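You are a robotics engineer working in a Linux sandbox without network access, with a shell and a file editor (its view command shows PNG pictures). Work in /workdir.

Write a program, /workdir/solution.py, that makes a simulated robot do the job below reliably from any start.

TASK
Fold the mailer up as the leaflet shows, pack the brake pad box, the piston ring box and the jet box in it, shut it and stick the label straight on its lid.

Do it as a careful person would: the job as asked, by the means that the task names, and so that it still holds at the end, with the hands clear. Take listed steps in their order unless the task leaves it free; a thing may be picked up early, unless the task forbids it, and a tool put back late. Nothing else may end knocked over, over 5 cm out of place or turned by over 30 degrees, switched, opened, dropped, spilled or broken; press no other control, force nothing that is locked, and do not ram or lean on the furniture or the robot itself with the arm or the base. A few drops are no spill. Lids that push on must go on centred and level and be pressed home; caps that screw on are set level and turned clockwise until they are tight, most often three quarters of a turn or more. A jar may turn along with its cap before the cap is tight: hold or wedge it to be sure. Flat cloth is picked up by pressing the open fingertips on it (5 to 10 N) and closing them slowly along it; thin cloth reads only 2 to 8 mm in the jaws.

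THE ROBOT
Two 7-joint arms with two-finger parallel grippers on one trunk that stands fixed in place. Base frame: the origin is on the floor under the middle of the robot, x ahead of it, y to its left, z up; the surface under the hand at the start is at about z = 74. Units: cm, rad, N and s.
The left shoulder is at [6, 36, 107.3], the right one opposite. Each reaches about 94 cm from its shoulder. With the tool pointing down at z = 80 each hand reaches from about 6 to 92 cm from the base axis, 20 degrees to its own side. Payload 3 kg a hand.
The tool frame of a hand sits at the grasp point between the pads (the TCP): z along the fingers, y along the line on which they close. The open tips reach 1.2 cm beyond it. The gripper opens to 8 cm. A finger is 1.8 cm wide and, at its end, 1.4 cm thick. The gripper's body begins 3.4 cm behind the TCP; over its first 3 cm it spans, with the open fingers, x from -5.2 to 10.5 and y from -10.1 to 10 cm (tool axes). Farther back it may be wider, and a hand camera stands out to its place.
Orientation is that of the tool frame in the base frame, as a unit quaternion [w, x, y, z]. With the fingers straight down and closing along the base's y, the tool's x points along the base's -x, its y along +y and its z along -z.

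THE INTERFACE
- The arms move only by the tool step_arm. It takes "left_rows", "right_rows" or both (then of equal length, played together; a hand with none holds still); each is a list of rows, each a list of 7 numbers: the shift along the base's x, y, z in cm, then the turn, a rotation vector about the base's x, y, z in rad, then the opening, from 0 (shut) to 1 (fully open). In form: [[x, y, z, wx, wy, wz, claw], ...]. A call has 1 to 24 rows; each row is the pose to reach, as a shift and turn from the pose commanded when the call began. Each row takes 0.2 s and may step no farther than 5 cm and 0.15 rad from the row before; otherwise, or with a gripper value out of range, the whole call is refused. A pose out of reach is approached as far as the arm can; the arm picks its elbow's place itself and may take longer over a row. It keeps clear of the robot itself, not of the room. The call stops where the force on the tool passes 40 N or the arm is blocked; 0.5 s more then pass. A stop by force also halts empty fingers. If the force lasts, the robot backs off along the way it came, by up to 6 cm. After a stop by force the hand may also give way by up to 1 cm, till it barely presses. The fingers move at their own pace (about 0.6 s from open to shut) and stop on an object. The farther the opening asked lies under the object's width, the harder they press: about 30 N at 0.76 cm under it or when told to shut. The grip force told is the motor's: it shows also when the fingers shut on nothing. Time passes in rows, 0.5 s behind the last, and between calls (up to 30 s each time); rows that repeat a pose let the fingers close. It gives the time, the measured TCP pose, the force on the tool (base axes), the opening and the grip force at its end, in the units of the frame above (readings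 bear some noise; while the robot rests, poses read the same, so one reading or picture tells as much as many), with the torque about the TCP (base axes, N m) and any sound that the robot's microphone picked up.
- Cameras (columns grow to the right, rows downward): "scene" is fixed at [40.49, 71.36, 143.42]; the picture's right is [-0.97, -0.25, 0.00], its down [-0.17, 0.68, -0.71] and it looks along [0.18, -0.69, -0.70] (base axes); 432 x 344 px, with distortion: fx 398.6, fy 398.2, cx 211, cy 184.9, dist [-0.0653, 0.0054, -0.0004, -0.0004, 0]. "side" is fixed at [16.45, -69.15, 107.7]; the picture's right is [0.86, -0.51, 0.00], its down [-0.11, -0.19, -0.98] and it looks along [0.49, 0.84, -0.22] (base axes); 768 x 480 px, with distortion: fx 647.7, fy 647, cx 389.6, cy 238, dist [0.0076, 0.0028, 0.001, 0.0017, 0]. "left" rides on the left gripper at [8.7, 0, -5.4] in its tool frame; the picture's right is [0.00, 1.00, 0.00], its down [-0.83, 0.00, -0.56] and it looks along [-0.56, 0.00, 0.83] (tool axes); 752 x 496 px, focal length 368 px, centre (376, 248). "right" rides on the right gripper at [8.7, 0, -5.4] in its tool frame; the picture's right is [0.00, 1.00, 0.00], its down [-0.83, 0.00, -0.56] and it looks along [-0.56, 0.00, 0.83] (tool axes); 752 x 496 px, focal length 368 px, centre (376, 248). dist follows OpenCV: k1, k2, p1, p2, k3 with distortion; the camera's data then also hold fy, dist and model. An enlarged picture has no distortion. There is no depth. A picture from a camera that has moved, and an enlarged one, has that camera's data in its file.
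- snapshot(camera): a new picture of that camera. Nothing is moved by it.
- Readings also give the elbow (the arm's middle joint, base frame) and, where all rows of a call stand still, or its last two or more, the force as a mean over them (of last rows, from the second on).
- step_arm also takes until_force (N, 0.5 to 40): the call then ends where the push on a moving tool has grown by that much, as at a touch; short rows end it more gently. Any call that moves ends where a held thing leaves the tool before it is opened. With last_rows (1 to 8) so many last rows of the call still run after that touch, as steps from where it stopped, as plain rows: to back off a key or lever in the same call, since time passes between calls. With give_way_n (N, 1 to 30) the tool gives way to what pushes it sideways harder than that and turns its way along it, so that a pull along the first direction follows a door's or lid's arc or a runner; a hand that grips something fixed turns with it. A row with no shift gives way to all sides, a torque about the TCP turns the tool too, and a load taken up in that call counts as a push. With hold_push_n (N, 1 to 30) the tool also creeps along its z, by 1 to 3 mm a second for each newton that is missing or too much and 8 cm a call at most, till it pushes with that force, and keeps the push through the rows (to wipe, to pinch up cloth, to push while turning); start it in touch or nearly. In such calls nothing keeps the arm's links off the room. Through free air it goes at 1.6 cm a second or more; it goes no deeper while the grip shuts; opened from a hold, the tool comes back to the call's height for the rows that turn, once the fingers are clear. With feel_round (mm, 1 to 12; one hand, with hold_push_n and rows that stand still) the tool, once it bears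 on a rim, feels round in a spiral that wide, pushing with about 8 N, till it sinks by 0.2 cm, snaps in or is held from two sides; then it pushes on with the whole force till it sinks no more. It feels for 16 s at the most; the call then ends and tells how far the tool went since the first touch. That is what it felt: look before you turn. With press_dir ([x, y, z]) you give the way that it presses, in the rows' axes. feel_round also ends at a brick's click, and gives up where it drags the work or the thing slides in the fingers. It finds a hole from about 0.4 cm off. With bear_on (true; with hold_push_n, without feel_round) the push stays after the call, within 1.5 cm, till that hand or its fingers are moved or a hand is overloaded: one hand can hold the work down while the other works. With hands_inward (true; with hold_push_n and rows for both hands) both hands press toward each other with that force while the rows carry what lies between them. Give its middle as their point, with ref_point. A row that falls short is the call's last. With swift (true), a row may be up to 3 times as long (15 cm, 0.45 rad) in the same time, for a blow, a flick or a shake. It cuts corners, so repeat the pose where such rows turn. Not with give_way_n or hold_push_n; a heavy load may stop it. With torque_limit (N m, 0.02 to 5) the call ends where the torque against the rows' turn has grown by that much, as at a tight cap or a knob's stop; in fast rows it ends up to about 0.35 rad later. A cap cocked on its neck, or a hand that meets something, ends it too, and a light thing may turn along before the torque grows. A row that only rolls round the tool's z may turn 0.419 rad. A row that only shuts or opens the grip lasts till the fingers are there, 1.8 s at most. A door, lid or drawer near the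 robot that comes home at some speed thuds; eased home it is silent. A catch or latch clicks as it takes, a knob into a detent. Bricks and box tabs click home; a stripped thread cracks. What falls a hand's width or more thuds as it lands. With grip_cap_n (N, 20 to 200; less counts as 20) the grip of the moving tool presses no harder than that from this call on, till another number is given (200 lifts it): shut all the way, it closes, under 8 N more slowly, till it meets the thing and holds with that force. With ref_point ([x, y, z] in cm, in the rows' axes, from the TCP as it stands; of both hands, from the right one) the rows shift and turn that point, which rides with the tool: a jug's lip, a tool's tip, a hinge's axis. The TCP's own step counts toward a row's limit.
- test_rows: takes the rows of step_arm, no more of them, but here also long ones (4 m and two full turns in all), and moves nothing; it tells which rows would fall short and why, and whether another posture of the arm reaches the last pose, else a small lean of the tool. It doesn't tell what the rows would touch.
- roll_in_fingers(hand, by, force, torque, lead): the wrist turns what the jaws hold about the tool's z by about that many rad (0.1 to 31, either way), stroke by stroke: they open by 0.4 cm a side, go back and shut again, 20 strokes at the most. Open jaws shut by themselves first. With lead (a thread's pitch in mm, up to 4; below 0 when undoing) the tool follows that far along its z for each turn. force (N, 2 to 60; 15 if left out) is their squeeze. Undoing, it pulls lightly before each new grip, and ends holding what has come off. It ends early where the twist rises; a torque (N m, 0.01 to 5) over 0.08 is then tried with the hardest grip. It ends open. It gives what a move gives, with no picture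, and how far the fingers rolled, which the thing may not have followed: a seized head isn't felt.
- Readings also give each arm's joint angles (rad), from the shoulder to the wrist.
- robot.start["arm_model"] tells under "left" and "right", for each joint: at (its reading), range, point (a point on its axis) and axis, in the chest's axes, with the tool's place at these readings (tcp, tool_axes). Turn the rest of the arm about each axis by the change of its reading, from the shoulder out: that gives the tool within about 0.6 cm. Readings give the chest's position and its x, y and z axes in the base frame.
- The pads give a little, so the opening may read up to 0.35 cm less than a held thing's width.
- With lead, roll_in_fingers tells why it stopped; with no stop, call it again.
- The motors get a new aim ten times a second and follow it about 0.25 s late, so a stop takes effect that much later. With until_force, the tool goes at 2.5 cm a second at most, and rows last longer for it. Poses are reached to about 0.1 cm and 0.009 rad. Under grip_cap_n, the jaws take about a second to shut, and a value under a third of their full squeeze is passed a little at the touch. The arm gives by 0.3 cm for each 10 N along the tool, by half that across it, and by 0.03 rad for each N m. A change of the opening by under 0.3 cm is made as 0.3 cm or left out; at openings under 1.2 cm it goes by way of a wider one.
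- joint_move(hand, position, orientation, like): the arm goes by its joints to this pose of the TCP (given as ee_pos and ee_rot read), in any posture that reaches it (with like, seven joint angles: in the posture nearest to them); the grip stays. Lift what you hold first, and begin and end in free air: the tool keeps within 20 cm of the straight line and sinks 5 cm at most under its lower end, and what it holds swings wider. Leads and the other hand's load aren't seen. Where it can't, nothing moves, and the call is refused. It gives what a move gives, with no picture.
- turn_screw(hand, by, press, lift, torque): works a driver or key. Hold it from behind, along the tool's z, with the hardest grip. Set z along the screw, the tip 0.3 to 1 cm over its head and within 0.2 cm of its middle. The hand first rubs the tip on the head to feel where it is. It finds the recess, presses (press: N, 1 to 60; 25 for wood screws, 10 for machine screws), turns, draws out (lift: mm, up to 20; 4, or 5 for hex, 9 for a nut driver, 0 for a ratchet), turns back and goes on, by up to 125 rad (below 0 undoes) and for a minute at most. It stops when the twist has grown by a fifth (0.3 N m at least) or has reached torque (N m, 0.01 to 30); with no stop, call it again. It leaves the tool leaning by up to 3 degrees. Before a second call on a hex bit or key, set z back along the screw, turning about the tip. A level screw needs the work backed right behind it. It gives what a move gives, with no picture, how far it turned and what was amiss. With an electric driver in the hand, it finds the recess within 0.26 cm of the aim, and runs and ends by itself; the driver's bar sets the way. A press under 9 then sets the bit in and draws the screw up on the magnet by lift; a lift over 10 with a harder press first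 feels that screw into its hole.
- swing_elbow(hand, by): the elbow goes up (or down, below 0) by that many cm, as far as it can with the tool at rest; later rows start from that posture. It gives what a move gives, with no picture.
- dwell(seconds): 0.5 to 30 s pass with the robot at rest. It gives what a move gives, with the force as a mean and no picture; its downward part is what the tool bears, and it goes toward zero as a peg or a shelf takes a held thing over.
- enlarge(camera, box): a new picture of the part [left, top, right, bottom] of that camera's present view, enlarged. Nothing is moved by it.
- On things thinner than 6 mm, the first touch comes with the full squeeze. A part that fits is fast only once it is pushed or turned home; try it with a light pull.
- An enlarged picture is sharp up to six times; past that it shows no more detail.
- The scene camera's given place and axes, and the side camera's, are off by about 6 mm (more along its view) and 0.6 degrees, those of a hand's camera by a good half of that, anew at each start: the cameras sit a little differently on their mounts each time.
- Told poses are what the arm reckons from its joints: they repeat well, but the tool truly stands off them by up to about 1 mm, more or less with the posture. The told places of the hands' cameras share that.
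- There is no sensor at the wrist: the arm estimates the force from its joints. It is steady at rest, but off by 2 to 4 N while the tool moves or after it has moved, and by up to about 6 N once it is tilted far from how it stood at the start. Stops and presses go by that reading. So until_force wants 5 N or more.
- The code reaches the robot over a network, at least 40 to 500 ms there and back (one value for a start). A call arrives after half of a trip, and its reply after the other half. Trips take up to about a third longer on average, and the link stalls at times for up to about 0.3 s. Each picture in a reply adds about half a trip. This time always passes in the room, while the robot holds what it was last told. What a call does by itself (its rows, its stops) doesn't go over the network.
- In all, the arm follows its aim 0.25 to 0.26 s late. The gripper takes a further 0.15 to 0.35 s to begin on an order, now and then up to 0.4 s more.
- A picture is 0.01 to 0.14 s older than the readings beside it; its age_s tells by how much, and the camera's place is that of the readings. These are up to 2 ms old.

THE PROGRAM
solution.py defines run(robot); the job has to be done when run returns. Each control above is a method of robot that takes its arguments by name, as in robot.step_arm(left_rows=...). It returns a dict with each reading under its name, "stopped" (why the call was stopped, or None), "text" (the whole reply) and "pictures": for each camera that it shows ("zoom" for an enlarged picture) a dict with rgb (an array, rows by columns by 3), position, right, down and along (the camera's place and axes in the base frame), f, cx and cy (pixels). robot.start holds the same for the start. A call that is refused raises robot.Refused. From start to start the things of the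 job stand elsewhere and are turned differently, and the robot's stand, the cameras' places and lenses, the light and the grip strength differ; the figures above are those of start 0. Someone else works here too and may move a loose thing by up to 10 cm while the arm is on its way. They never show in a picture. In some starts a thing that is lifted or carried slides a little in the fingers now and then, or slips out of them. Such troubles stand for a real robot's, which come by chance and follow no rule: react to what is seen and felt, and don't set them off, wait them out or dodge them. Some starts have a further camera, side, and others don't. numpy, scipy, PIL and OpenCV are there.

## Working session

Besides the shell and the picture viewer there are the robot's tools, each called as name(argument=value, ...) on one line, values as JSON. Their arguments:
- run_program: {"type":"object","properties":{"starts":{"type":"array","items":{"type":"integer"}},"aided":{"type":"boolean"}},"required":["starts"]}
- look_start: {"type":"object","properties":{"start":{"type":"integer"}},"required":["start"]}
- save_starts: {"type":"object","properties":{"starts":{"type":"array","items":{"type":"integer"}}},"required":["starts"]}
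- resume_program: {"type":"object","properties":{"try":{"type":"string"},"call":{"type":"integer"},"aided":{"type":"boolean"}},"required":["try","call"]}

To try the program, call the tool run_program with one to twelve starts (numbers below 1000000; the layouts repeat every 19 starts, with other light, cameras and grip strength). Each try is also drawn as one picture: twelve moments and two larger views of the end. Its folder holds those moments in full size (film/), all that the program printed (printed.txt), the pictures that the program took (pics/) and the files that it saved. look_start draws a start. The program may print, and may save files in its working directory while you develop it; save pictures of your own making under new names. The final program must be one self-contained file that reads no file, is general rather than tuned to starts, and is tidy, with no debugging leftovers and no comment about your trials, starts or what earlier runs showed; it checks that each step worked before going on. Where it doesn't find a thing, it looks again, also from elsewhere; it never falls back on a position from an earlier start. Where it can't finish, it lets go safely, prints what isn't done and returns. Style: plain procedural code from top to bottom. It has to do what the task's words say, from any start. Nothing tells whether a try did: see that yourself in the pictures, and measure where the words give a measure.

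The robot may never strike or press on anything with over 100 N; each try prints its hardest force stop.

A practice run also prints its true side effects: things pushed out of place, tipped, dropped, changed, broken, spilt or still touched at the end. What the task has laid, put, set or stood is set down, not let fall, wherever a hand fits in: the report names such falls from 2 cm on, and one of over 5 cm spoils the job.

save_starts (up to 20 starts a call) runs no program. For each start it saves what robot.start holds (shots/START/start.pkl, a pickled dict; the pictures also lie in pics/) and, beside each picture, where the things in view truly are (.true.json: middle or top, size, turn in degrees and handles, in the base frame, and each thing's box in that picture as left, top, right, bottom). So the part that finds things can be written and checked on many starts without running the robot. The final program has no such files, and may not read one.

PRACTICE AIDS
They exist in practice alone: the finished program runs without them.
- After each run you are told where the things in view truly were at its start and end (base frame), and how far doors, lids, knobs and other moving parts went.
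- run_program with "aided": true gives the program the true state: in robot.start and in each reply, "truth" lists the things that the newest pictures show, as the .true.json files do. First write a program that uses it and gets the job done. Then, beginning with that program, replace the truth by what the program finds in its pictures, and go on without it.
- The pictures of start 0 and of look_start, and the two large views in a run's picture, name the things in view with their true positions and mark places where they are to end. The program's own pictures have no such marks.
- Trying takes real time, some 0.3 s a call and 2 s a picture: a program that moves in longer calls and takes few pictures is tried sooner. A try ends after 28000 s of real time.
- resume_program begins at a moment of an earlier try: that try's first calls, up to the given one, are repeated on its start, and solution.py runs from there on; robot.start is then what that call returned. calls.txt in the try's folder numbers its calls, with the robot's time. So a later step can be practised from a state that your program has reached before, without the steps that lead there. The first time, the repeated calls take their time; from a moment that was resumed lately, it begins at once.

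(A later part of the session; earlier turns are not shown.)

```bash
cd /workdir && cat src/b_vision.py src/b_vision2.py; cat chk.py load.py; ls runs | tail -20
```

```text
# ---------------------------------------------------------------- pictures

FINGER_ROW = 0.68
MOUNT_ERROR = vec(0.3, 0.3, 0.3, 0.006, 0.006, 0.006)
mount = {LEFT: np.zeros(6), RIGHT: np.zeros(6)}


def make_view(hand, picture):
    axes = np.stack([picture["right"], picture["down"], picture["along"]], 1).astype(float)
    rgb = np.asarray(picture["rgb"], np.float32)
    return {"hand": hand, "told": pose(picture["position"], axes), "f": picture["f"],
            "centre": vec(picture["cx"], picture["cy"]) - 0.5, "rgb": rgb,
            "light": cv2.GaussianBlur(rgb @ np.float32([0.5, 0.4, 0.1]), (0, 0), 0.8) + 12}


def camera_pose(view, correction=None):
    correction = mount[view["hand"]] if correction is None else correction
    return view["told"] @ pose(correction[:3], cv2.Rodrigues(correction[3:])[0])


def project(view, points, correction=None):
    local = apply(inverse(camera_pose(view, correction)), points)
    return view["centre"] + view["f"] * local[..., :2] / np.maximum(local[..., 2:], 1e-3)


def in_sight(view, pixels, margin=3):
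    """Which pixels lie in the picture and above the hand's own fingers."""
    rows, columns = view["light"].shape
    return ((pixels[..., 0] > margin) & (pixels[..., 0] < columns - 1 - margin)
            & (pixels[..., 1] > margin) & (pixels[..., 1] < rows * FINGER_ROW))


def sample(image, pixels):
    pixels = np.asarray(pixels, np.float32)
    return cv2.remap(image, pixels[..., 0], pixels[..., 1], cv2.INTER_LINEAR, borderMode=cv2.BORDER_REPLICATE)


def plan_view(view, layer, frame, xs, ys):
    """The picture laid out on a plane, rows along its x, and the part that was in sight."""
    grid = np.stack([*np.meshgrid(xs, ys, indexing="ij"), np.zeros((len(xs), len(ys)))], -1)
    pixels = project(view, apply(frame, grid))
    return sample(view[layer], pixels), in_sight(view, pixels)


def find_steps(view, pixels, normals, reach, either_way):
    """For each point, the way along its normal to the clearest step down in light, and that step."""
    offsets = np.arange(-reach - 1, reach + 1.01, 0.5)
    profile = sample(view["light"], pixels[:, None] + offsets[:, None] * normals[:, None])
    drop = (profile[:, :-4] - profile[:, 4:]) / profile.mean(1, keepdims=True)
    drop = np.where(either_way[:, None], np.abs(drop), drop)
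    offsets = offsets[2:-2]
    best = (drop * (1 - 0.5 * (offsets / reach) ** 2)).argmax(1).clip(1, len(offsets) - 2)
    low, peak, high = (drop[np.arange(len(best)), best + k] for k in (-1, 0, 1))
    fine = (0.5 * (low - high) / np.minimum(low - 2 * peak + high, -1e-6)).clip(-1, 1)
    return offsets[best] + 0.5 * fine, peak


def fit_edges(views, model, guess, spread, reaches=(12, 8, 5, 3, 2), step=0.12):
    """Fit numbers to the edges in pictures.

    model(numbers, view) gives pixels on the edges, pixels a little farther along them, and which
    of them may be darker inside than outside. Returns the numbers and the share of edges found.
    """
    guess, spread = np.array(guess, float), np.array(spread, float)
    numbers, share = guess.copy(), 0.0
    for reach in reaches:
        slopes, misses, weights = [], [], []
        for view in views:
            pixels, ahead, either_way = model(numbers, view)
            keep = in_sight(view, pixels, reach)
            if not keep.any():
                continue
            along = (ahead - pixels)[keep]
            normals = along[:, ::-1] * (-1, 1) / (np.linalg.norm(along, axis=1, keepdims=True) + 1e-9)
            miss, drop = find_steps(view, pixels[keep], normals, reach, either_way[keep])
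            nudged = [model(numbers + 0.01 * nudge, view)[0] - pixels for nudge in np.diag(spread)]
            slopes.append(np.stack([100 * (n[keep] * normals).sum(1) for n in nudged], 1))
            misses.append(miss)
            weights.append(np.clip(drop / step, 0, 1) ** 2)
        if not slopes:
            return numbers, 0.0
        slope, miss, weight = np.vstack(slopes), np.concatenate(misses), np.concatenate(weights)
        change, rest = np.zeros(len(guess)), miss
        for scale in (reach, reach / 2, reach / 3, reach / 4):
            trust = 0.5 * weight / (1 + (rest / scale) ** 2) ** 2
            change = np.linalg.solve(slope.T @ (slope * trust[:, None]) + np.eye(len(guess)),
                                     slope.T @ (trust * miss) - (numbers - guess) / spread)
            rest = miss - slope @ change
        numbers = numbers + change * spread
        share = float(np.mean((np.abs(rest) < 1.2) & (weight > 0.5)))
    return numbers, share


def outline_pixels(view, frame, outline, correction=None):
    """An outline of card as the camera sees it: where a cut edge faces the camera, the middle of it."""
    points, ways = outline
    eye = apply(inverse(frame), view["told"][:3, 3])
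    facing = (np.cross(ways, Z) * (eye - points)).sum(1) > 0
    points = points - np.outer(facing, Z) * np.minimum(points[:, 2:], CARD) / 2
    return (project(view, apply(frame, points), correction), project(view, apply(frame, points + 0.1 * ways), correction),
            np.zeros(len(points), bool))


def search_outline(views, outline, level, window, cell, yaws):
    """Slide and turn the outline of a light shape over the pictures; the best place and its score."""
    points, ways = outline
    xs, ys = (np.arange(low, high, cell) for low, high in window)
    slope, count = np.zeros((2, len(xs), len(ys))), np.full((len(xs), len(ys)), 1e-6)
    for view in views:
        light, seen = plan_view(view, "light", shift(0, 0, level + points[0, 2]), xs, ys)
        gradient = np.array(np.gradient(cv2.GaussianBlur(np.log(light), (0, 0), 1.5)))
        slope += seen * gradient / (np.hypot(*gradient) + 0.04)
        count += seen
    slope /= count
    best, radius = (-1.0, None), int(np.linalg.norm(points, axis=1).max() / cell) + 1
    for yaw in yaws:
        cells = np.round(apply(turn(Z, yaw), points)[:, :2] / cell).astype(int)
        inward = apply(turn(Z, yaw + 90), ways)
        score = 0
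        for axis in (0, 1):
            kernel = np.zeros((2 * radius + 1, 2 * radius + 1))
            np.add.at(kernel, (radius - cells[:, 0], radius - cells[:, 1]), inward[:, axis] / len(points))
            score = score + fftconvolve(slope[axis], kernel, "same")
        i, j = np.unravel_index(score.argmax(), score.shape)
        if score[i, j] > best[0]:
            best = (score[i, j], upright(xs[i], ys[j], level, yaw))
    return best[1], best[0]


def fit_flat(views, frame, outline, reaches=(16, 12, 8, 5, 3, 2)):
    """Fit the place of a thing to the outline of parts that lie flat."""
    def model(n, view):
        return outline_pixels(view, frame @ upright(n[0], n[1], 0, n[2]), outline)

    n, share = fit_edges(views, model, (0, 0, 0), (3, 3, 6), reaches)
    return frame @ upright(n[0], n[1], 0, n[2]), share


def calibrate(views, frame):
    """Fit the blank together with the way the two hand cameras really sit."""
    def model(n, view):
        correction = n[4:10] if view["hand"] == LEFT else n[10:]
        return outline_pixels(view, frame @ upright(*n[:4]), BLANK_OUTLINE, correction)

    n, share = fit_edges(views, model, np.zeros(16), [2, 2, 0.1, 4, *MOUNT_ERROR, *MOUNT_ERROR], (14, 10, 6, 4, 3, 2))
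    mount[LEFT], mount[RIGHT] = n[4:10], n[10:]
    return frame @ upright(*n[:4]), share


def find_table_edge(views, frame):
    """The table's front edge as a frame on it, x pointing over the table: wood is browner than the floor."""
    xs, ys = np.arange(10, frame[0, 3] + 2, 0.1), frame[1, 3] + np.arange(-34, 34, 0.5)
    rise, count = np.zeros((len(xs) - 8, len(ys))), np.full((len(xs) - 8, len(ys)), 1e-6)
    grid = np.stack([*np.meshgrid(xs, ys, indexing="ij"), np.zeros((len(xs), len(ys)))], -1)
    local = apply(inverse(frame), grid)
    bare = (np.abs(local[..., 1]) > 16) & (local[..., 0] < -7) | (np.abs(local[..., 1]) > 25.5) | (local[..., 0] < -14)
    for view in views:
        rgb, seen = plan_view(view, "rgb", shift(0, 0, frame[2, 3]), xs, ys)
        brown = cv2.GaussianBlur(np.log((rgb[..., 0] + 8) / (rgb[..., 2] + 8)), (0, 0), 1.5)
        valid = (seen & bare)[8:] & (seen & bare)[:-8]
        rise += valid * np.clip(brown[8:] - brown[:-8], -0.4, 0.4)
        count += valid
    rise /= count
    best = (-1.0, None)
    for yaw in np.arange(-20, 20.1, 0.5):
        rows = np.arange(len(rise))[:, None] - np.round((ys - frame[1, 3]) * np.tan(np.radians(yaw)) / 0.1).astype(int)
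        score = (rise[rows.clip(0, len(rise) - 1), np.arange(len(ys))]).mean(1)
        if score.max() > best[0]:
            best = (score.max(), upright(xs[score.argmax() + 4], frame[1, 3], frame[2, 3], yaw))
    return best[1], best[0]


CARTONS = {"brake pad box": (7.8, 5.0, 1.8), "jet box": (4.2, 6.6, 1.7), "piston ring box": (5.2, 5.2, 1.6)}
LABEL = (8.5, 6.0, 0.0)
FEEDER_TOP = 7.5


def corners(size):
    return np.array([(x * size[0] / 2, y * size[1] / 2, z * size[2])
                     for z in (0, 1) for x, y in ((-1, -1), (1, -1), (1, 1), (-1, 1))])


def on_level(view, pixels, height):
    """The points at this height that these pixels show."""
    camera = camera_pose(view)
    pixels = np.asarray(pixels, float)
    rays = np.concatenate([(pixels - view["centre"]) / view["f"], np.ones_like(pixels[..., :1])], -1) @ camera[:3, :3].T
    return camera[:3, 3] + rays * (height - camera[2, 3]) / np.minimum(rays[..., 2:], -1e-3)


def colours(view, wood):
    """How much redder than green, greener than blue and brighter than the table's wood each pixel is."""
    red, green, blue = np.moveaxis(np.log((cv2.GaussianBlur(view["rgb"], (0, 0), 0.9) + 4) / (wood + 4)), -1, 0)
    return red - green, green - blue, green


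def wood_colour(view):
    red, green, blue = np.moveaxis(cv2.GaussianBlur(view["rgb"], (0, 0), 2) + 1, -1, 0)
    brown = (red > 1.05 * green) & (red < 1.6 * green) & (green > 1.25 * blue)
    brown[int(FINGER_ROW * len(brown)):] = False
    if brown.sum() < 500:
        return np.median(view["rgb"], (0, 1))
    darker = brown & (green < 1.35 * np.percentile(green[brown], 15))
    return np.median(view["rgb"][darker], 0)


def disc(pixels):
    return cv2.getStructuringElement(cv2.MORPH_ELLIPSE, (2 * int(pixels / 2) + 1,) * 2)


def colour_mask(view, name, scale):
    redder, greener, brighter = colours(view, wood_colour(view))
    if name == "brake pad box":
        return (redder > 0.32) & (greener < -0.1)
    if name == "jet box":
        deep = cv2.medianBlur(np.uint8((greener > 0.4) & (brighter > 0) & (redder < 0.2)), 3)
        return (deep > 0) | (greener > 0.17) & (brighter > 0.8) & (redder < 0.1) & (cv2.dilate(deep, disc(3 * scale)) > 0)
    deep = cv2.morphologyEx(np.uint8(redder + greener < -1.15), cv2.MORPH_OPEN, disc(3))
    return (redder + greener < -0.8) & (cv2.dilate(deep, disc(5 * scale)) > 0)


def fit_block(view, blob, size, level):
    """Fit a block that stands at this level to the outline of a blob; its frame and the misfit in cm."""
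    ways = np.array([(cos(a), sin(a)) for a in range(0, 360, 10)])
    reach = (blob @ ways.T).max(0)
    middle = on_level(view, (blob.max(0) + blob.min(0)) / 2, level + size[2] / 2)
    scale = view["f"] / np.linalg.norm(middle - view["told"][:3, 3])

    def misses(n):
        pixels = project(view, apply(upright(n[0], n[1], level, n[2]), corners(size)))
        return np.append((pixels @ ways.T).max(0) + n[3] - reach, n[3])

    best = min((least_squares(misses, (*middle[:2], yaw, 0), loss="soft_l1", x_scale=(1, 1, 10, 1), max_nfev=25)
                for yaw in (-60, 0, 60)), key=lambda fit: fit.cost)
    return upright(*best.x[:2], level, wrap(best.x[2], 180)), np.sqrt(np.mean(best.fun ** 2)) / scale


def find_block(view, name, size, level, wanted=lambda place: True):
    """The frame of the thing of this name in a picture and its misfit, or None."""
    scale = view["f"] / (view["told"][2, 3] - level)
    mask = cv2.medianBlur(np.uint8(colour_mask(view, name, scale)), 3)
    mask = cv2.morphologyEx(mask, cv2.MORPH_CLOSE, disc(0.7 * scale))
    found = []
    for line in cv2.findContours(mask, cv2.RETR_EXTERNAL, cv2.CHAIN_APPROX_NONE)[0]:
        blob = cv2.convexHull(line)[:, 0].astype(float)
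        flat = on_level(view, blob, level + size[2])
        if len(blob) > 3 and 0.6 < cv2.contourArea(np.float32(flat[:, :2])) / (size[0] * size[1]) < 2.5 and wanted(flat.mean(0)):
            found.append(fit_block(view, blob, size, level))
    return min(found, key=lambda fit: fit[1], default=None)


LABEL_OUTLINE = edge_points([corners(LABEL)[[0, 1, 2, 3, 0], :2]], 0.0, 0.25)


def find_label(view, level, window, yaws=range(-60, 61, 4)):
    """The frame of the label at this level, x along it, and the share of its outline that was found."""
    frame, _ = search_outline([view], LABEL_OUTLINE, level, window, 0.2, yaws)
    frame, share = fit_flat([view], frame, LABEL_OUTLINE, (4, 3, 2))
    return frame, share * in_sight(view, project(view, apply(frame, LABEL_OUTLINE[0]))).mean()


RIM = 7.45
RIM_OUTLINE = edge_points([corners((12.1, 0.9, 0))[[0, 1, 2, 3, 0], :2] + (0, 9.53 * side) for side in (LEFT, RIGHT)], RIM, 0.4)
FOOT_OUTLINE = edge_points([np.array([(-HALF_DEPTH - 0.15, 9.5), (-HALF_DEPTH - 0.15, -9.5)])], 0.1)


def fit_mailer(view, frame):
    """Fit the folded mailer to the tops of its side walls and the foot of its front wall."""
    points, ways = (np.vstack(parts) for parts in zip(RIM_OUTLINE, FOOT_OUTLINE))

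    def model(n, view):
        place = frame @ upright(n[0], n[1], 0, n[2])
        return project(view, apply(place, points)), project(view, apply(place, points + 0.1 * ways)), points[:, 2] < 1

    n, share = fit_edges([view], model, (0, 0, 0), (1, 1, 4), (7, 5, 3, 2))
    return frame @ upright(n[0], n[1], 0, n[2]), share


def find_mailer(view, frame, reach):
    """Search for the folded mailer within this reach of where it was."""
    window = [(middle - reach - 14, middle + reach + 14) for middle in frame[:2, 3]]
    found, _ = search_outline([view], RIM_OUTLINE, frame[2, 3], window, 0.15, yaw_of(frame) + np.arange(-8, 9, 2) * reach / 3)
    return fit_mailer(view, found)
# offline clearance checker (dev only)
import sys
exec(open('src/a_geom.py').read())
np.set_printoptions(precision=1,suppress=True,linewidth=170)
POLY={'base':[(-6.13,-9.85),(6.13,-9.85),(6.13,9.85),(-6.13,9.85)],'front':[(-13.2,-9.5),(-6.13,-9.5),(-6.13,9.5),(-13.2,9.5)],
'back':[(13.24,-9.5),(6.13,-9.5),(6.13,9.5),(13.24,9.5)],'lid':[(13.24,-8.67),(25.23,-8.67),(25.23,8.67),(13.24,8.67)],
'flap':[(25.23,-8.2),(30.3,-8.2),(31.7,-6.8),(31.7,6.8),(30.3,8.2),(25.23,8.2)]}
for s in (1,-1):
    e=[(13.03,9.5),(12.83,12.6),(11.43,15.15),(6.4,15.15),(6.4,9.5)]
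    POLY['front ear',s]=[(-x,s*y) for x,y in e]; POLY['back ear',s]=[(x,s*y) for x,y in e]
    POLY['wing',s]=[(x,s*y) for x,y in [(24.6,8.67),(22.5,14.8),(18.5,14.8),(16.4,13.3),(14.8,11.8),(13.9,10.5),(13.5,8.67)]]
    POLY['outer',s]=[(-6.28,s*9.85),(6.28,s*9.85),(6.28,s*16.92),(-6.28,s*16.92)]
    POLY['top',s]=[(-5.9,s*17.61),(5.9,s*17.61),(5.9,s*16.92),(-5.9,s*16.92)]
    POLY['inner',s]=[(-5.9,s*17.61),(5.9,s*17.61),(5.6,s*24.35),(-5.6,s*24.35)]
def fill(P):
    P=np.array(P,np.float32); g=np.stack(np.meshgrid(np.arange(P[:,0].min(),P[:,0].max(),.4),np.arange(P[:,1].min(),P[:,1].max(),.4)),-1).reshape(-1,2)
    g=[p for p in g if cv2.pointPolygonTest(P,tuple(map(float,p)),False)>0]
    e=[a+(b-a)*t for a,b in zip(P,np.roll(P,-1,0)) for t in np.linspace(0,1,int(np.linalg.norm(b-a)/.25)+2)]
    q=np.array(g+e); return np.c_[q,np.full(len(q),.15)]
PTS={k:fill(v) for k,v in POLY.items()}
def boxes(g):
    B={'body':[(-2.1,2.1,-10.1,10.1,-5,-3.4),(-2.7,2.7,-10.1,10.1,-7,-5),(-3.2,3.2,-10.1,10.1,-10,-7)],'cam':[(7,10.5,-2.2,2.2,-7.4,-3.6),(3,8,-1.2,1.2,-9.5,-6)],'bbox':[(-5.2,-2,-1.7,1.7,-8.5,-4.5)],
       'wrist':[(-4.6,4.6,-4.6,4.6,-17,-10),(-6,6,-6,6,-28,-17)]}
    B['f+']=[(-.9,.9,g/2,g/2+1.4,-1.2,1.2),(-1,1,g/2+.2,g/2+2.4,-3.4,-1.2)]; B['f-']=[(a,b,-d,-c,e,f) for a,b,c,d,e,f in B['f+']]
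    return B
def bdist(P,b):
    b=np.array(b).reshape(3,2); q=np.abs(P-b.mean(1))-(b[:,1]-b[:,0])/2
    return (np.linalg.norm(np.maximum(q,0),axis=1)+np.minimum(q.max(1),0)).min()
def bpts(b,n=1.0):
    ax=[np.linspace(b[2*i],b[2*i+1],int((b[2*i+1]-b[2*i])/n)+2) for i in range(3)]
    return np.stack(np.meshgrid(*ax),-1).reshape(-1,3)
def short(k): return k if isinstance(k,str) else ('L' if k[1]>0 else 'R')+k[0].replace(' ','')
def check(H,g,folds,M=np.eye(4),other=None,lim=0.8,table=-99):
    out={}; Hi=inverse(H)
    for part,bs in boxes(g).items():
        for k,P in PTS.items():
            Q=apply(Hi@M@panel_pose(k,folds),P); d=min(bdist(Q,b) for b in bs)-.15
            if d<lim: out[part+'/'+short(k)]=d
        W=apply(H,np.vstack([bpts(b) for b in bs])); W=W[W[:,0]>table]
        if len(W) and W[:,2].min()<lim+.5: out[part+'/table']=W[:,2].min()
    if other is not None:
        W=apply(Hi@other[0],np.vstack([bpts(b) for bs in boxes(other[1]).values() for b in bs]))
        out['hands']=min(bdist(W,b) for bs in boxes(g).values() for b in bs)
    return ' '.join('%s=%.1f'%kv for kv in out.items())
import pickle,json,glob,sys,time
exec(''.join(open('src/'+f).read() for f in ('a_geom.py','b_vision.py','b_vision2.py')))
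np.set_printoptions(precision=2,suppress=True,linewidth=170)
def pic(run,name):
    p=json.load(open(f'runs/{run}/pics/{name}.json')); p['rgb']=cv2.imread(f'runs/{run}/pics/{name}.png')[:,:,::-1]
    return make_view(LEFT if 'left' in name else RIGHT,p)
def ck(run,name):
    c=pickle.load(open(f'runs/{run}/ck_{name}.pkl','rb')); mount.update(c['mount']); return c
033_start0
034_start0
035_start0
036_start0
037_start0
038_start0
039_start0
040_start0
041_start0
042_start0
043_start0
044_start0
045_start0
046_start0
047_start0
048_start0
049_start0
049_start3
049_start7
049_start9
```

```bash
cd /workdir && cat runs/049_start0/log.txt; echo; cat runs/049_start3/log.txt; echo; cat runs/049_start9/log.txt; ls runs/049_start0 | head -30; nproc
```

```text
[11] survey:  M=[0.1 0.  0.1 0.  0. ] | L[ 0  0 -1] 7.99 R[1 0 1] 7.99 share=0.99 contrast=0.22 edge=35.5
[17] label:  M=[0.1 0.  0.1 0.  0. ] | L[ 1  0 -2] 7.99 R[1 0 0] 7.99 xy=[ 70.9 -23.9] yaw=-17.09 share=1.0
[21] blank:  M=[0.1 0.  0.1 0.1 0. ] | L[0 0 0] 7.99 R[1 0 2] 7.99 share=1.0
[26] blank:  M=[0.1 0.  0.1 0.1 0. ] | L[ 0  0 -1] 7.99 R[-3 -2 16] 7.97 share=1.0
[29] blank:  M=[ 0.1 -0.1  0.1  0.1  0. ] | L[ 0  0 -1] 7.99 R[ 7  0 12] 7.99 share=1.0
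[32] blank:  M=[ 0.1 -0.1  0.1  0.8  0. ] | L[ 0  0 -1] 7.99 R[ 6 -1 11] 7.99 share=1.0
[39] pinch the front wall: F=58 M=[ 0.2  0.   0.2 -1.2  0. ] | L[ 0 -2 -1] 0.31 R[ 2  0 10] 7.99
[51] flipped: B=133 F=-34 M=[ 10.9   0.4   4.7  -0.5 133. ] | L[4 0 7] 0.29 R[ 4 -2  9] 0.00
[64] down:  M=[0.1 0.  0.1 0.4 0. ] | L[ 1  0 -2] 7.96 R[2 0 0] 7.99 share=0.87 aside=0.0
[76] set: B=63 Lfe=-20 Rfe=-20 M=[ 0.3 -0.1  0.2  0.4  0. ] | L[-3  3 21] 6.98 R[1 1 0] 0.00
[89] pinch a front ear: F=88 Lfe=-20 Rfe=172 M=[ 0.2 -0.1  0.2  0.4  0. ] | L[-3  2 21] 6.98 R[4 0 1] 0.77
[94] ear set: F=85 Lfe=-20 Rfe=103 M=[ 0.2 -0.1  0.2  0.4  0. ] | L[-3  2 22] 6.98 R[ 1  0 -1] 4.84
[105] pinch a back ear: B=89 Rbe=172 Rfe=103 Rw=-5 M=[ 0.1 -0.1  0.2 -0.6  0. ] | L[-1  2 21] 6.98 R[ 4 -3  2] 0.52
[108] released: Lfe=-20 Rbe=95 M=[ 0.1 -0.1  0.2 -0.6  0. ] | L[-1  2 20] 6.98 R[2 2 1] 5.51
[128] pinch a front ear: F=88 Lfe=172 Rbe=95 Rfe=102 M=[ 0.2 -0.1  0.2  0.4  0. ] | L[ 4  1 -1] 0.77 R[-4 -2 26] 6.97
[133] ear set: F=85 Lfe=103 Rbe=95 Rfe=102 M=[ 0.2 -0.1  0.2  0.4  0. ] | L[-1 -1 -4] 4.84 R[-4 -3 27] 6.97
[144] pinch a back ear: B=89 Lbe=172 Lfe=103 Lw=-5 Rbe=95 M=[ 0.1 -0.1  0.2  0.4  0. ] | L[ 2  2 -1] 0.59 R[-2 -3 25] 6.97
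[148] fit: B=88 F=85 Lbe=172 Lfe=103 Lw=-6 lid=-7 M=[ 0.1 -0.1  0.2  0.4  0. ] | L[-1  0 -2] 0.49 R[ 2 -1  1] 7.99 share=1.0
[163] opened: B=88 Lbe=172 Lfe=102 Rbe=95 Rfe=102 Ri=10 Rt=25 M=[ 0.1 -0.1  0.2  0.4  0. ] | L[ 0  2 -2] 0.49 R[2 0 3] 4.48
[165] 140: B=88 Lbe=172 Lfe=102 Lw=-6 Rbe=95 Rfe=94 Ri=41 Rt=95 M=[ 0.2 -0.1  0.2  0.4  0. ] | L[ 1  2 -4] 0.49 R[ 2 -1  4] 3.17
[167] -10: B=88 Lbe=172 Lfe=102 Lw=-6 Rbe=93 Rfe=92 Ri=57 Rt=99 M=[ 0.2 -0.1  0.2  0.4  0. ] | L[ 0  1 -4] 0.49 R[1 0 3] 3.17
  #168 stopped in row 16 (right hand): the held thing left the tool; the commanded pose is now the measured stopped in row 16 (right hand): the held thing left the tool; the commanded pose is now the measured one
[170] closed: B=88 Lbe=172 Lfe=102 Lw=-6 Ri=100 Rt=80 M=[ 0.2 -0.1  0.2  0.4  0. ] | L[-1  1 -2] 0.49 R[ 1 -1  0] 0.97
  #171  heard: click, click
[172] pressed: B=88 Lbe=172 Lfe=102 Lw=-6 Ri=99 M=[ 0.2 -0.1  0.2  0.4  0. ] | L[ 0  1 -3] 0.49 R[-2 -1 13] 1.01
[176] off: B=89 Lbe=172 Lfe=102 Lw=-6 Rt=82 M=[ 0.3 -0.1  0.2  0.4  0. ] | L[ 0  0 -1] 0.49 R[ 1 -2  0] 3.47
[180] pinch the front wall: B=89 F=89 Lbe=172 Lfe=102 Lw=-6 Rt=82 M=[ 0.1 -0.1  0.2  0.4  0. ] | L[ 0 -2 -1] 0.49 R[3 2 1] 0.29
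[183] released: B=88 Lfe=102 Rt=82 M=[ 0.  -0.2  0.2 -0.6  0. ] | L[-1  0 -3] 5.54 R[2 0 1] 0.29
[187] fit: B=88 Lfe=102 Rt=82 M=[ 0.1 -0.9  0.2 -0.1  0. ] | L[ 1  2 -1] 7.96 R[1 0 2] 0.29 share=0.88
[202] opened: Lbe=103 Lfe=103 Li=11 Lo=91 Lt=13 Rt=82 M=[ 0.1 -0.9  0.2 -0.1  0. ] | L[0 1 2] 4.55 R[ 3 -1  0] 0.29
[204] 140: Lbe=93 Lfe=94 Li=48 Lt=99 Rt=82 M=[ 0.1 -0.9  0.2 -0.1  0. ] | L[ 1 -2  1] 3.26 R[ 3  4 -1] 0.29
[206] -10: Lbe=91 Lfe=92 Li=62 Lt=99 Rt=82 M=[ 0.1 -0.8  0.2  0.9  0. ] | L[ 0 -5  5] 3.29 R[ 2  5 -1] 0.29
  #207 stopped in row 14 (left hand): the held thing left the tool; the commanded pose is now the measured  stopped in row 14 (left hand): the held thing left the tool; the commanded pose is now the measured one
[209] closed: F=89 Li=100 Lt=80 Rt=82 M=[ 0.1 -0.3  0.2  0.9  0. ] | L[-2 -5  0] 1.01 R[3 5 0] 0.29
[211] pressed: F=89 Li=100 Rt=82 M=[ 0.1 -0.3  0.2  0.9  0. ] | L[-2 -5  9] 0.99 R[2 5 0] 0.29
[215] off: Rt=82 M=[ 0.1 -0.5  0.2  0.9  0. ] | L[ 1  0 -2] 3.49 R[2 0 1] 0.29
[221] chosen: Rt=82 M=[ 0.1 -0.5  0.1  0.9  0. ] | L[ 0  2 -1] 7.97 R[1 0 1] 7.97 room=1.17 leaf=4365
[227] hover: Rt=82 M=[ 0.1 -0.5  0.1  0.9  0. ] | L[ 1  0 -1] 7.97 R[ 2  0 -1] 7.97 xy=[67.  32.9] yaw=67.15 misfit=0.03
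[237] lowered: B=89 Rt=82 M=[-0.  -0.1  0.1  0.5  0. ] | L[0 0 0] 5.09 R[ 1 -1  1] 7.97
[245] chosen: Rt=82 M=[-0.  -0.1  0.1  0.3  0. ] | L[ 0  0 -2] 7.99 R[ 2 -1  0] 7.97 room=1.11 leaf=4410
[251] hover: Rt=82 M=[-0.  -0.1  0.1  0.3  0. ] | L[ 0  1 -2] 7.99 R[ 1 -1  0] 7.97 xy=[69.6 21.6] yaw=-84.97 misfit=0.03
[261] lowered: B=89 Rt=82 M=[-0.1 -0.1  0.1  0.4  0. ] | L[ 0  0 -2] 6.44 R[ 2 -1  0] 7.97
[269] chosen: Rt=82 M=[-0.1 -0.1  0.1  0.4  0. ] | L[ 0  0 -2] 7.99 R[ 1 -1  0] 7.97 room=1.1 leaf=4410
[275] hover: Rt=82 M=[-0.1 -0.1  0.1  0.4  0. ] | L[ 0  0 -2] 7.99 R[ 1 -1  1] 7.97 xy=[58.8 34.4] yaw=86.98 misfit=0.08
[285] lowered: B=89 M=[-0.  -0.1  0.1  0.3  0. ] | L[0 2 3] 4.91 R[2 1 0] 7.97
[295] pinch a side wall: B=89 Rt=82 M=[-0.   0.2  0.2  0.4  0. ] | L[-1  1 -3] 7.99 R[ 3 -1  0] 0.95
[304] pinch a wing: Lw=172 Rt=82 M=[0.1 0.2 0.2 0.4 0. ] | L[-3  2  0] 0.61 R[ 4 -1  0] 0.95
[307] off: Lw=172 Ri=97 Rt=82 M=[0.5 0.  0.2 2.4 0. ] | L[-1  2 -1] 0.58 R[ 2  0 -1] 3.55
  #314 stopped in row 18 (right hand): the held thing left the tool; the commanded pose is now the measured stopped in row 18 (right hand): the held thing left the tool; the commanded pose is now the measured one
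[318] pinch a wing: Lw=172 Ri=97 Rw=172 Rt=82 M=[0.2 0.3 0.2 0.4 0. ] | L[ 0  2 -1] 0.59 R[ 2 -2  1] 0.52
[323] wing set: B=90 Lw=104 Ri=97 Rw=172 Rt=82 M=[ 0.5  0.7  0.2 -2.6  0. ] | L[ 1 -1 -1] 7.97 R[1 0 1] 0.47
[328] flap 110: B=90 Lw=103 Ri=97 Rw=172 Rt=82 flap=106 M=[ 0.3  0.6  0.2 -1.6  0. ] | L[2 2 2] 5.18 R[0 1 0] 0.49
[333] wing set: B=89 Lw=103 Rw=104 Rt=82 flap=107 M=[ 0.3  0.6  0.1 -1.6  0. ] | L[0 1 1] 5.18 R[2 0 1] 7.96
[336] lid 58: Lw=103 lid=56 Rw=103 Rt=82 flap=114 M=[ 0.3  0.5  0.1 -0.6  0. ] | L[-2  1  3] 4.55 R[2 0 0] 7.96
[338] lid 66: Lw=103 lid=65 Rw=103 Rt=82 flap=112 M=[ 0.5  0.5  0.1 -0.6  0. ] | L[-3  2  2] 4.55 R[2 0 0] 7.96
[342] lid down: F=89 Lw=103 lid=91 Rw=103 flap=88 M=[-0.1  0.6  0.1 -0.6  0. ] | L[0 1 8] 6.17 R[2 0 0] 7.96 z=6.7
[346] lid free: F=89 Lw=103 lid=92 Rw=103 Rt=82 flap=88 M=[-0.1  0.6  0.1 -0.6  0. ] | L[ 0  0 -3] 6.21 R[2 0 0] 7.96
[355] label: Lw=103 M=[-0.   0.   0.1  0.4  0. ] | L[ 0  1 -1] 7.99 R[ 1 -1  0] 7.96 xy=[ 70.9 -23.9] yaw=-17.09 share=1.0
[369] label pinned: B=91 F=89 lid=92 Ri=97 Rw=103 Rt=82 flap=88 M=[-0.1  0.   0.1  0.4  0. ] | L[-2  2  8] 1.51 R[1 2 1] 0.04
[382] pressed: B=91 F=89 lid=92 Ri=97 Rw=103 Rt=82 flap=88 M=[-0.1  0.   0.1  0.4  0. ] | L[-3  2  7] 0.00 R[ 3 -1 -1] 7.97
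[389] pressed: B=91 F=89 lid=92 Ri=97 Rw=103 Rt=82 flap=88 M=[-0.1 -0.1  0.1  0.4  0. ] | L[-1  3  6] 2.77 R[2 0 0] 7.97
[396] pressed: B=91 F=89 lid=92 Ri=97 Rw=103 Rt=82 flap=88 M=[-0.1 -0.1  0.1  0.4  0. ] | L[-2  1  8] 0.00 R[ 2 -1  0] 7.97
[403] pressed: B=91 F=89 lid=92 Ri=97 Rw=103 Rt=82 flap=88 M=[-0.1 -0.1  0.1  0.4  0. ] | L[-2  2  8] 2.75 R[ 1 -2  1] 7.97
[410] pressed: B=91 F=89 lid=92 Ri=97 Rw=103 Rt=82 flap=88 M=[-0.1 -0.1  0.1  0.4  0. ] | L[-1  3  7] 0.00 R[ 2 -1  0] 7.97
[417] pressed: B=91 F=89 lid=92 Ri=97 Rw=103 Rt=82 flap=88 M=[-0.  -0.1  0.1  0.4  0. ] | L[-4  2  6] 2.81 R[1 0 0] 7.97
[422] label on lid: F=89 Lw=103 lid=92 Ri=97 Rt=82 flap=88 M=[ 0.  -0.1  0.1  0.3  0. ] | L[ 0  0 -2] 7.97 R[2 1 0] 7.97 xy=[ 0.2 -2. ] yaw=-0.14 share=0.85
DONE 423

[11] survey:  M=[-0.1 -0.   0.1 -0.2  0. ] | L[0 0 1] 8.00 R[-1  0  0] 8.00 share=0.98 contrast=0.24 edge=35.7
[17] label:  M=[-0.1 -0.   0.1 -0.2  0. ] | L[-2  0  2] 8.00 R[0 1 0] 8.00 xy=[ 60.7 -41. ] yaw=29.14 share=0.93
[21] blank:  M=[-0.  -0.   0.1 -0.2  0. ] | L[-1  2  1] 8.00 R[ 0 -2 -1] 8.00 share=1.0
[26] blank:  M=[-0.  -0.   0.1 -0.2  0. ] | L[0 1 2] 8.00 R[-6 -4 13] 8.00 share=1.0
[29] blank:  M=[-0.  -0.   0.1  0.2  0. ] | L[0 1 2] 8.00 R[ 4 -2  8] 8.00 share=1.0
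[32] blank:  M=[ 0.  -0.   0.1  0.4  0. ] | L[0 1 2] 8.00 R[ 7 -2 10] 8.00 share=1.0
[39] pinch the front wall: F=58 M=[ 0.1  0.1  0.2 -1.6  0. ] | L[ 0 -2 -1] 0.32 R[ 1  0 12] 8.00
  #50  left hand out of reach, approached as far as the arm can: row 15 (row 15: the arm would meet the other arm; short by 1.3 cm and 0.0 rad)
FAILED in crease_back_wall a hand could not go its way [719, 543]
[51] failed: B=65 F=43 M=[14.   0.6  5.8 -2.  65. ] | L[-8 11 11] 0.51 R[-2  1  3] 0.00

[11] survey:  M=[ 0.  -0.1  0.   0.1  0. ] | L[-1  1 -1] 8.00 R[0 0 2] 8.00 share=1.0 contrast=0.11 edge=25.6
[17] label:  M=[ 0.  -0.1  0.   0.1  0. ] | L[ 0 -1  0] 8.00 R[ 0 -2  0] 8.00 xy=[ 52.8 -18.5] yaw=-21.22 share=0.79
[21] blank:  M=[0.  0.  0.  0.2 0. ] | L[0 0 0] 8.00 R[ 0 -1  0] 8.00 share=0.85
[26] blank:  M=[0.  0.  0.  0.2 0. ] | L[-4  1 16] 7.98 R[ 0 -1  0] 8.00 share=0.91
  #28  right hand out of reach, approached as far as the arm can: row 4 (row 4: the arm would meet the robot's body; short by 0.7 cm and 0.0 rad)
FAILED in take_front_wall a hand could not go its way [691, 543]
[29] failed:  M=[0.  0.  0.  0.2 0. ] | L[-4  0 15] 7.98 R[0 0 0] 8.00
calls.txt
ck_105.pkl
ck_108.pkl
ck_11.pkl
ck_128.pkl
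ck_133.pkl
ck_144.pkl
ck_148.pkl
ck_163.pkl
ck_165.pkl
ck_167.pkl
ck_17.pkl
ck_170.pkl
ck_172.pkl
ck_176.pkl
ck_180.pkl
ck_183.pkl
ck_187.pkl
ck_202.pkl
ck_204.pkl
ck_206.pkl
ck_209.pkl
ck_21.pkl
ck_211.pkl
ck_215.pkl
ck_221.pkl
ck_227.pkl
ck_237.pkl
ck_245.pkl
ck_251.pkl
2
```

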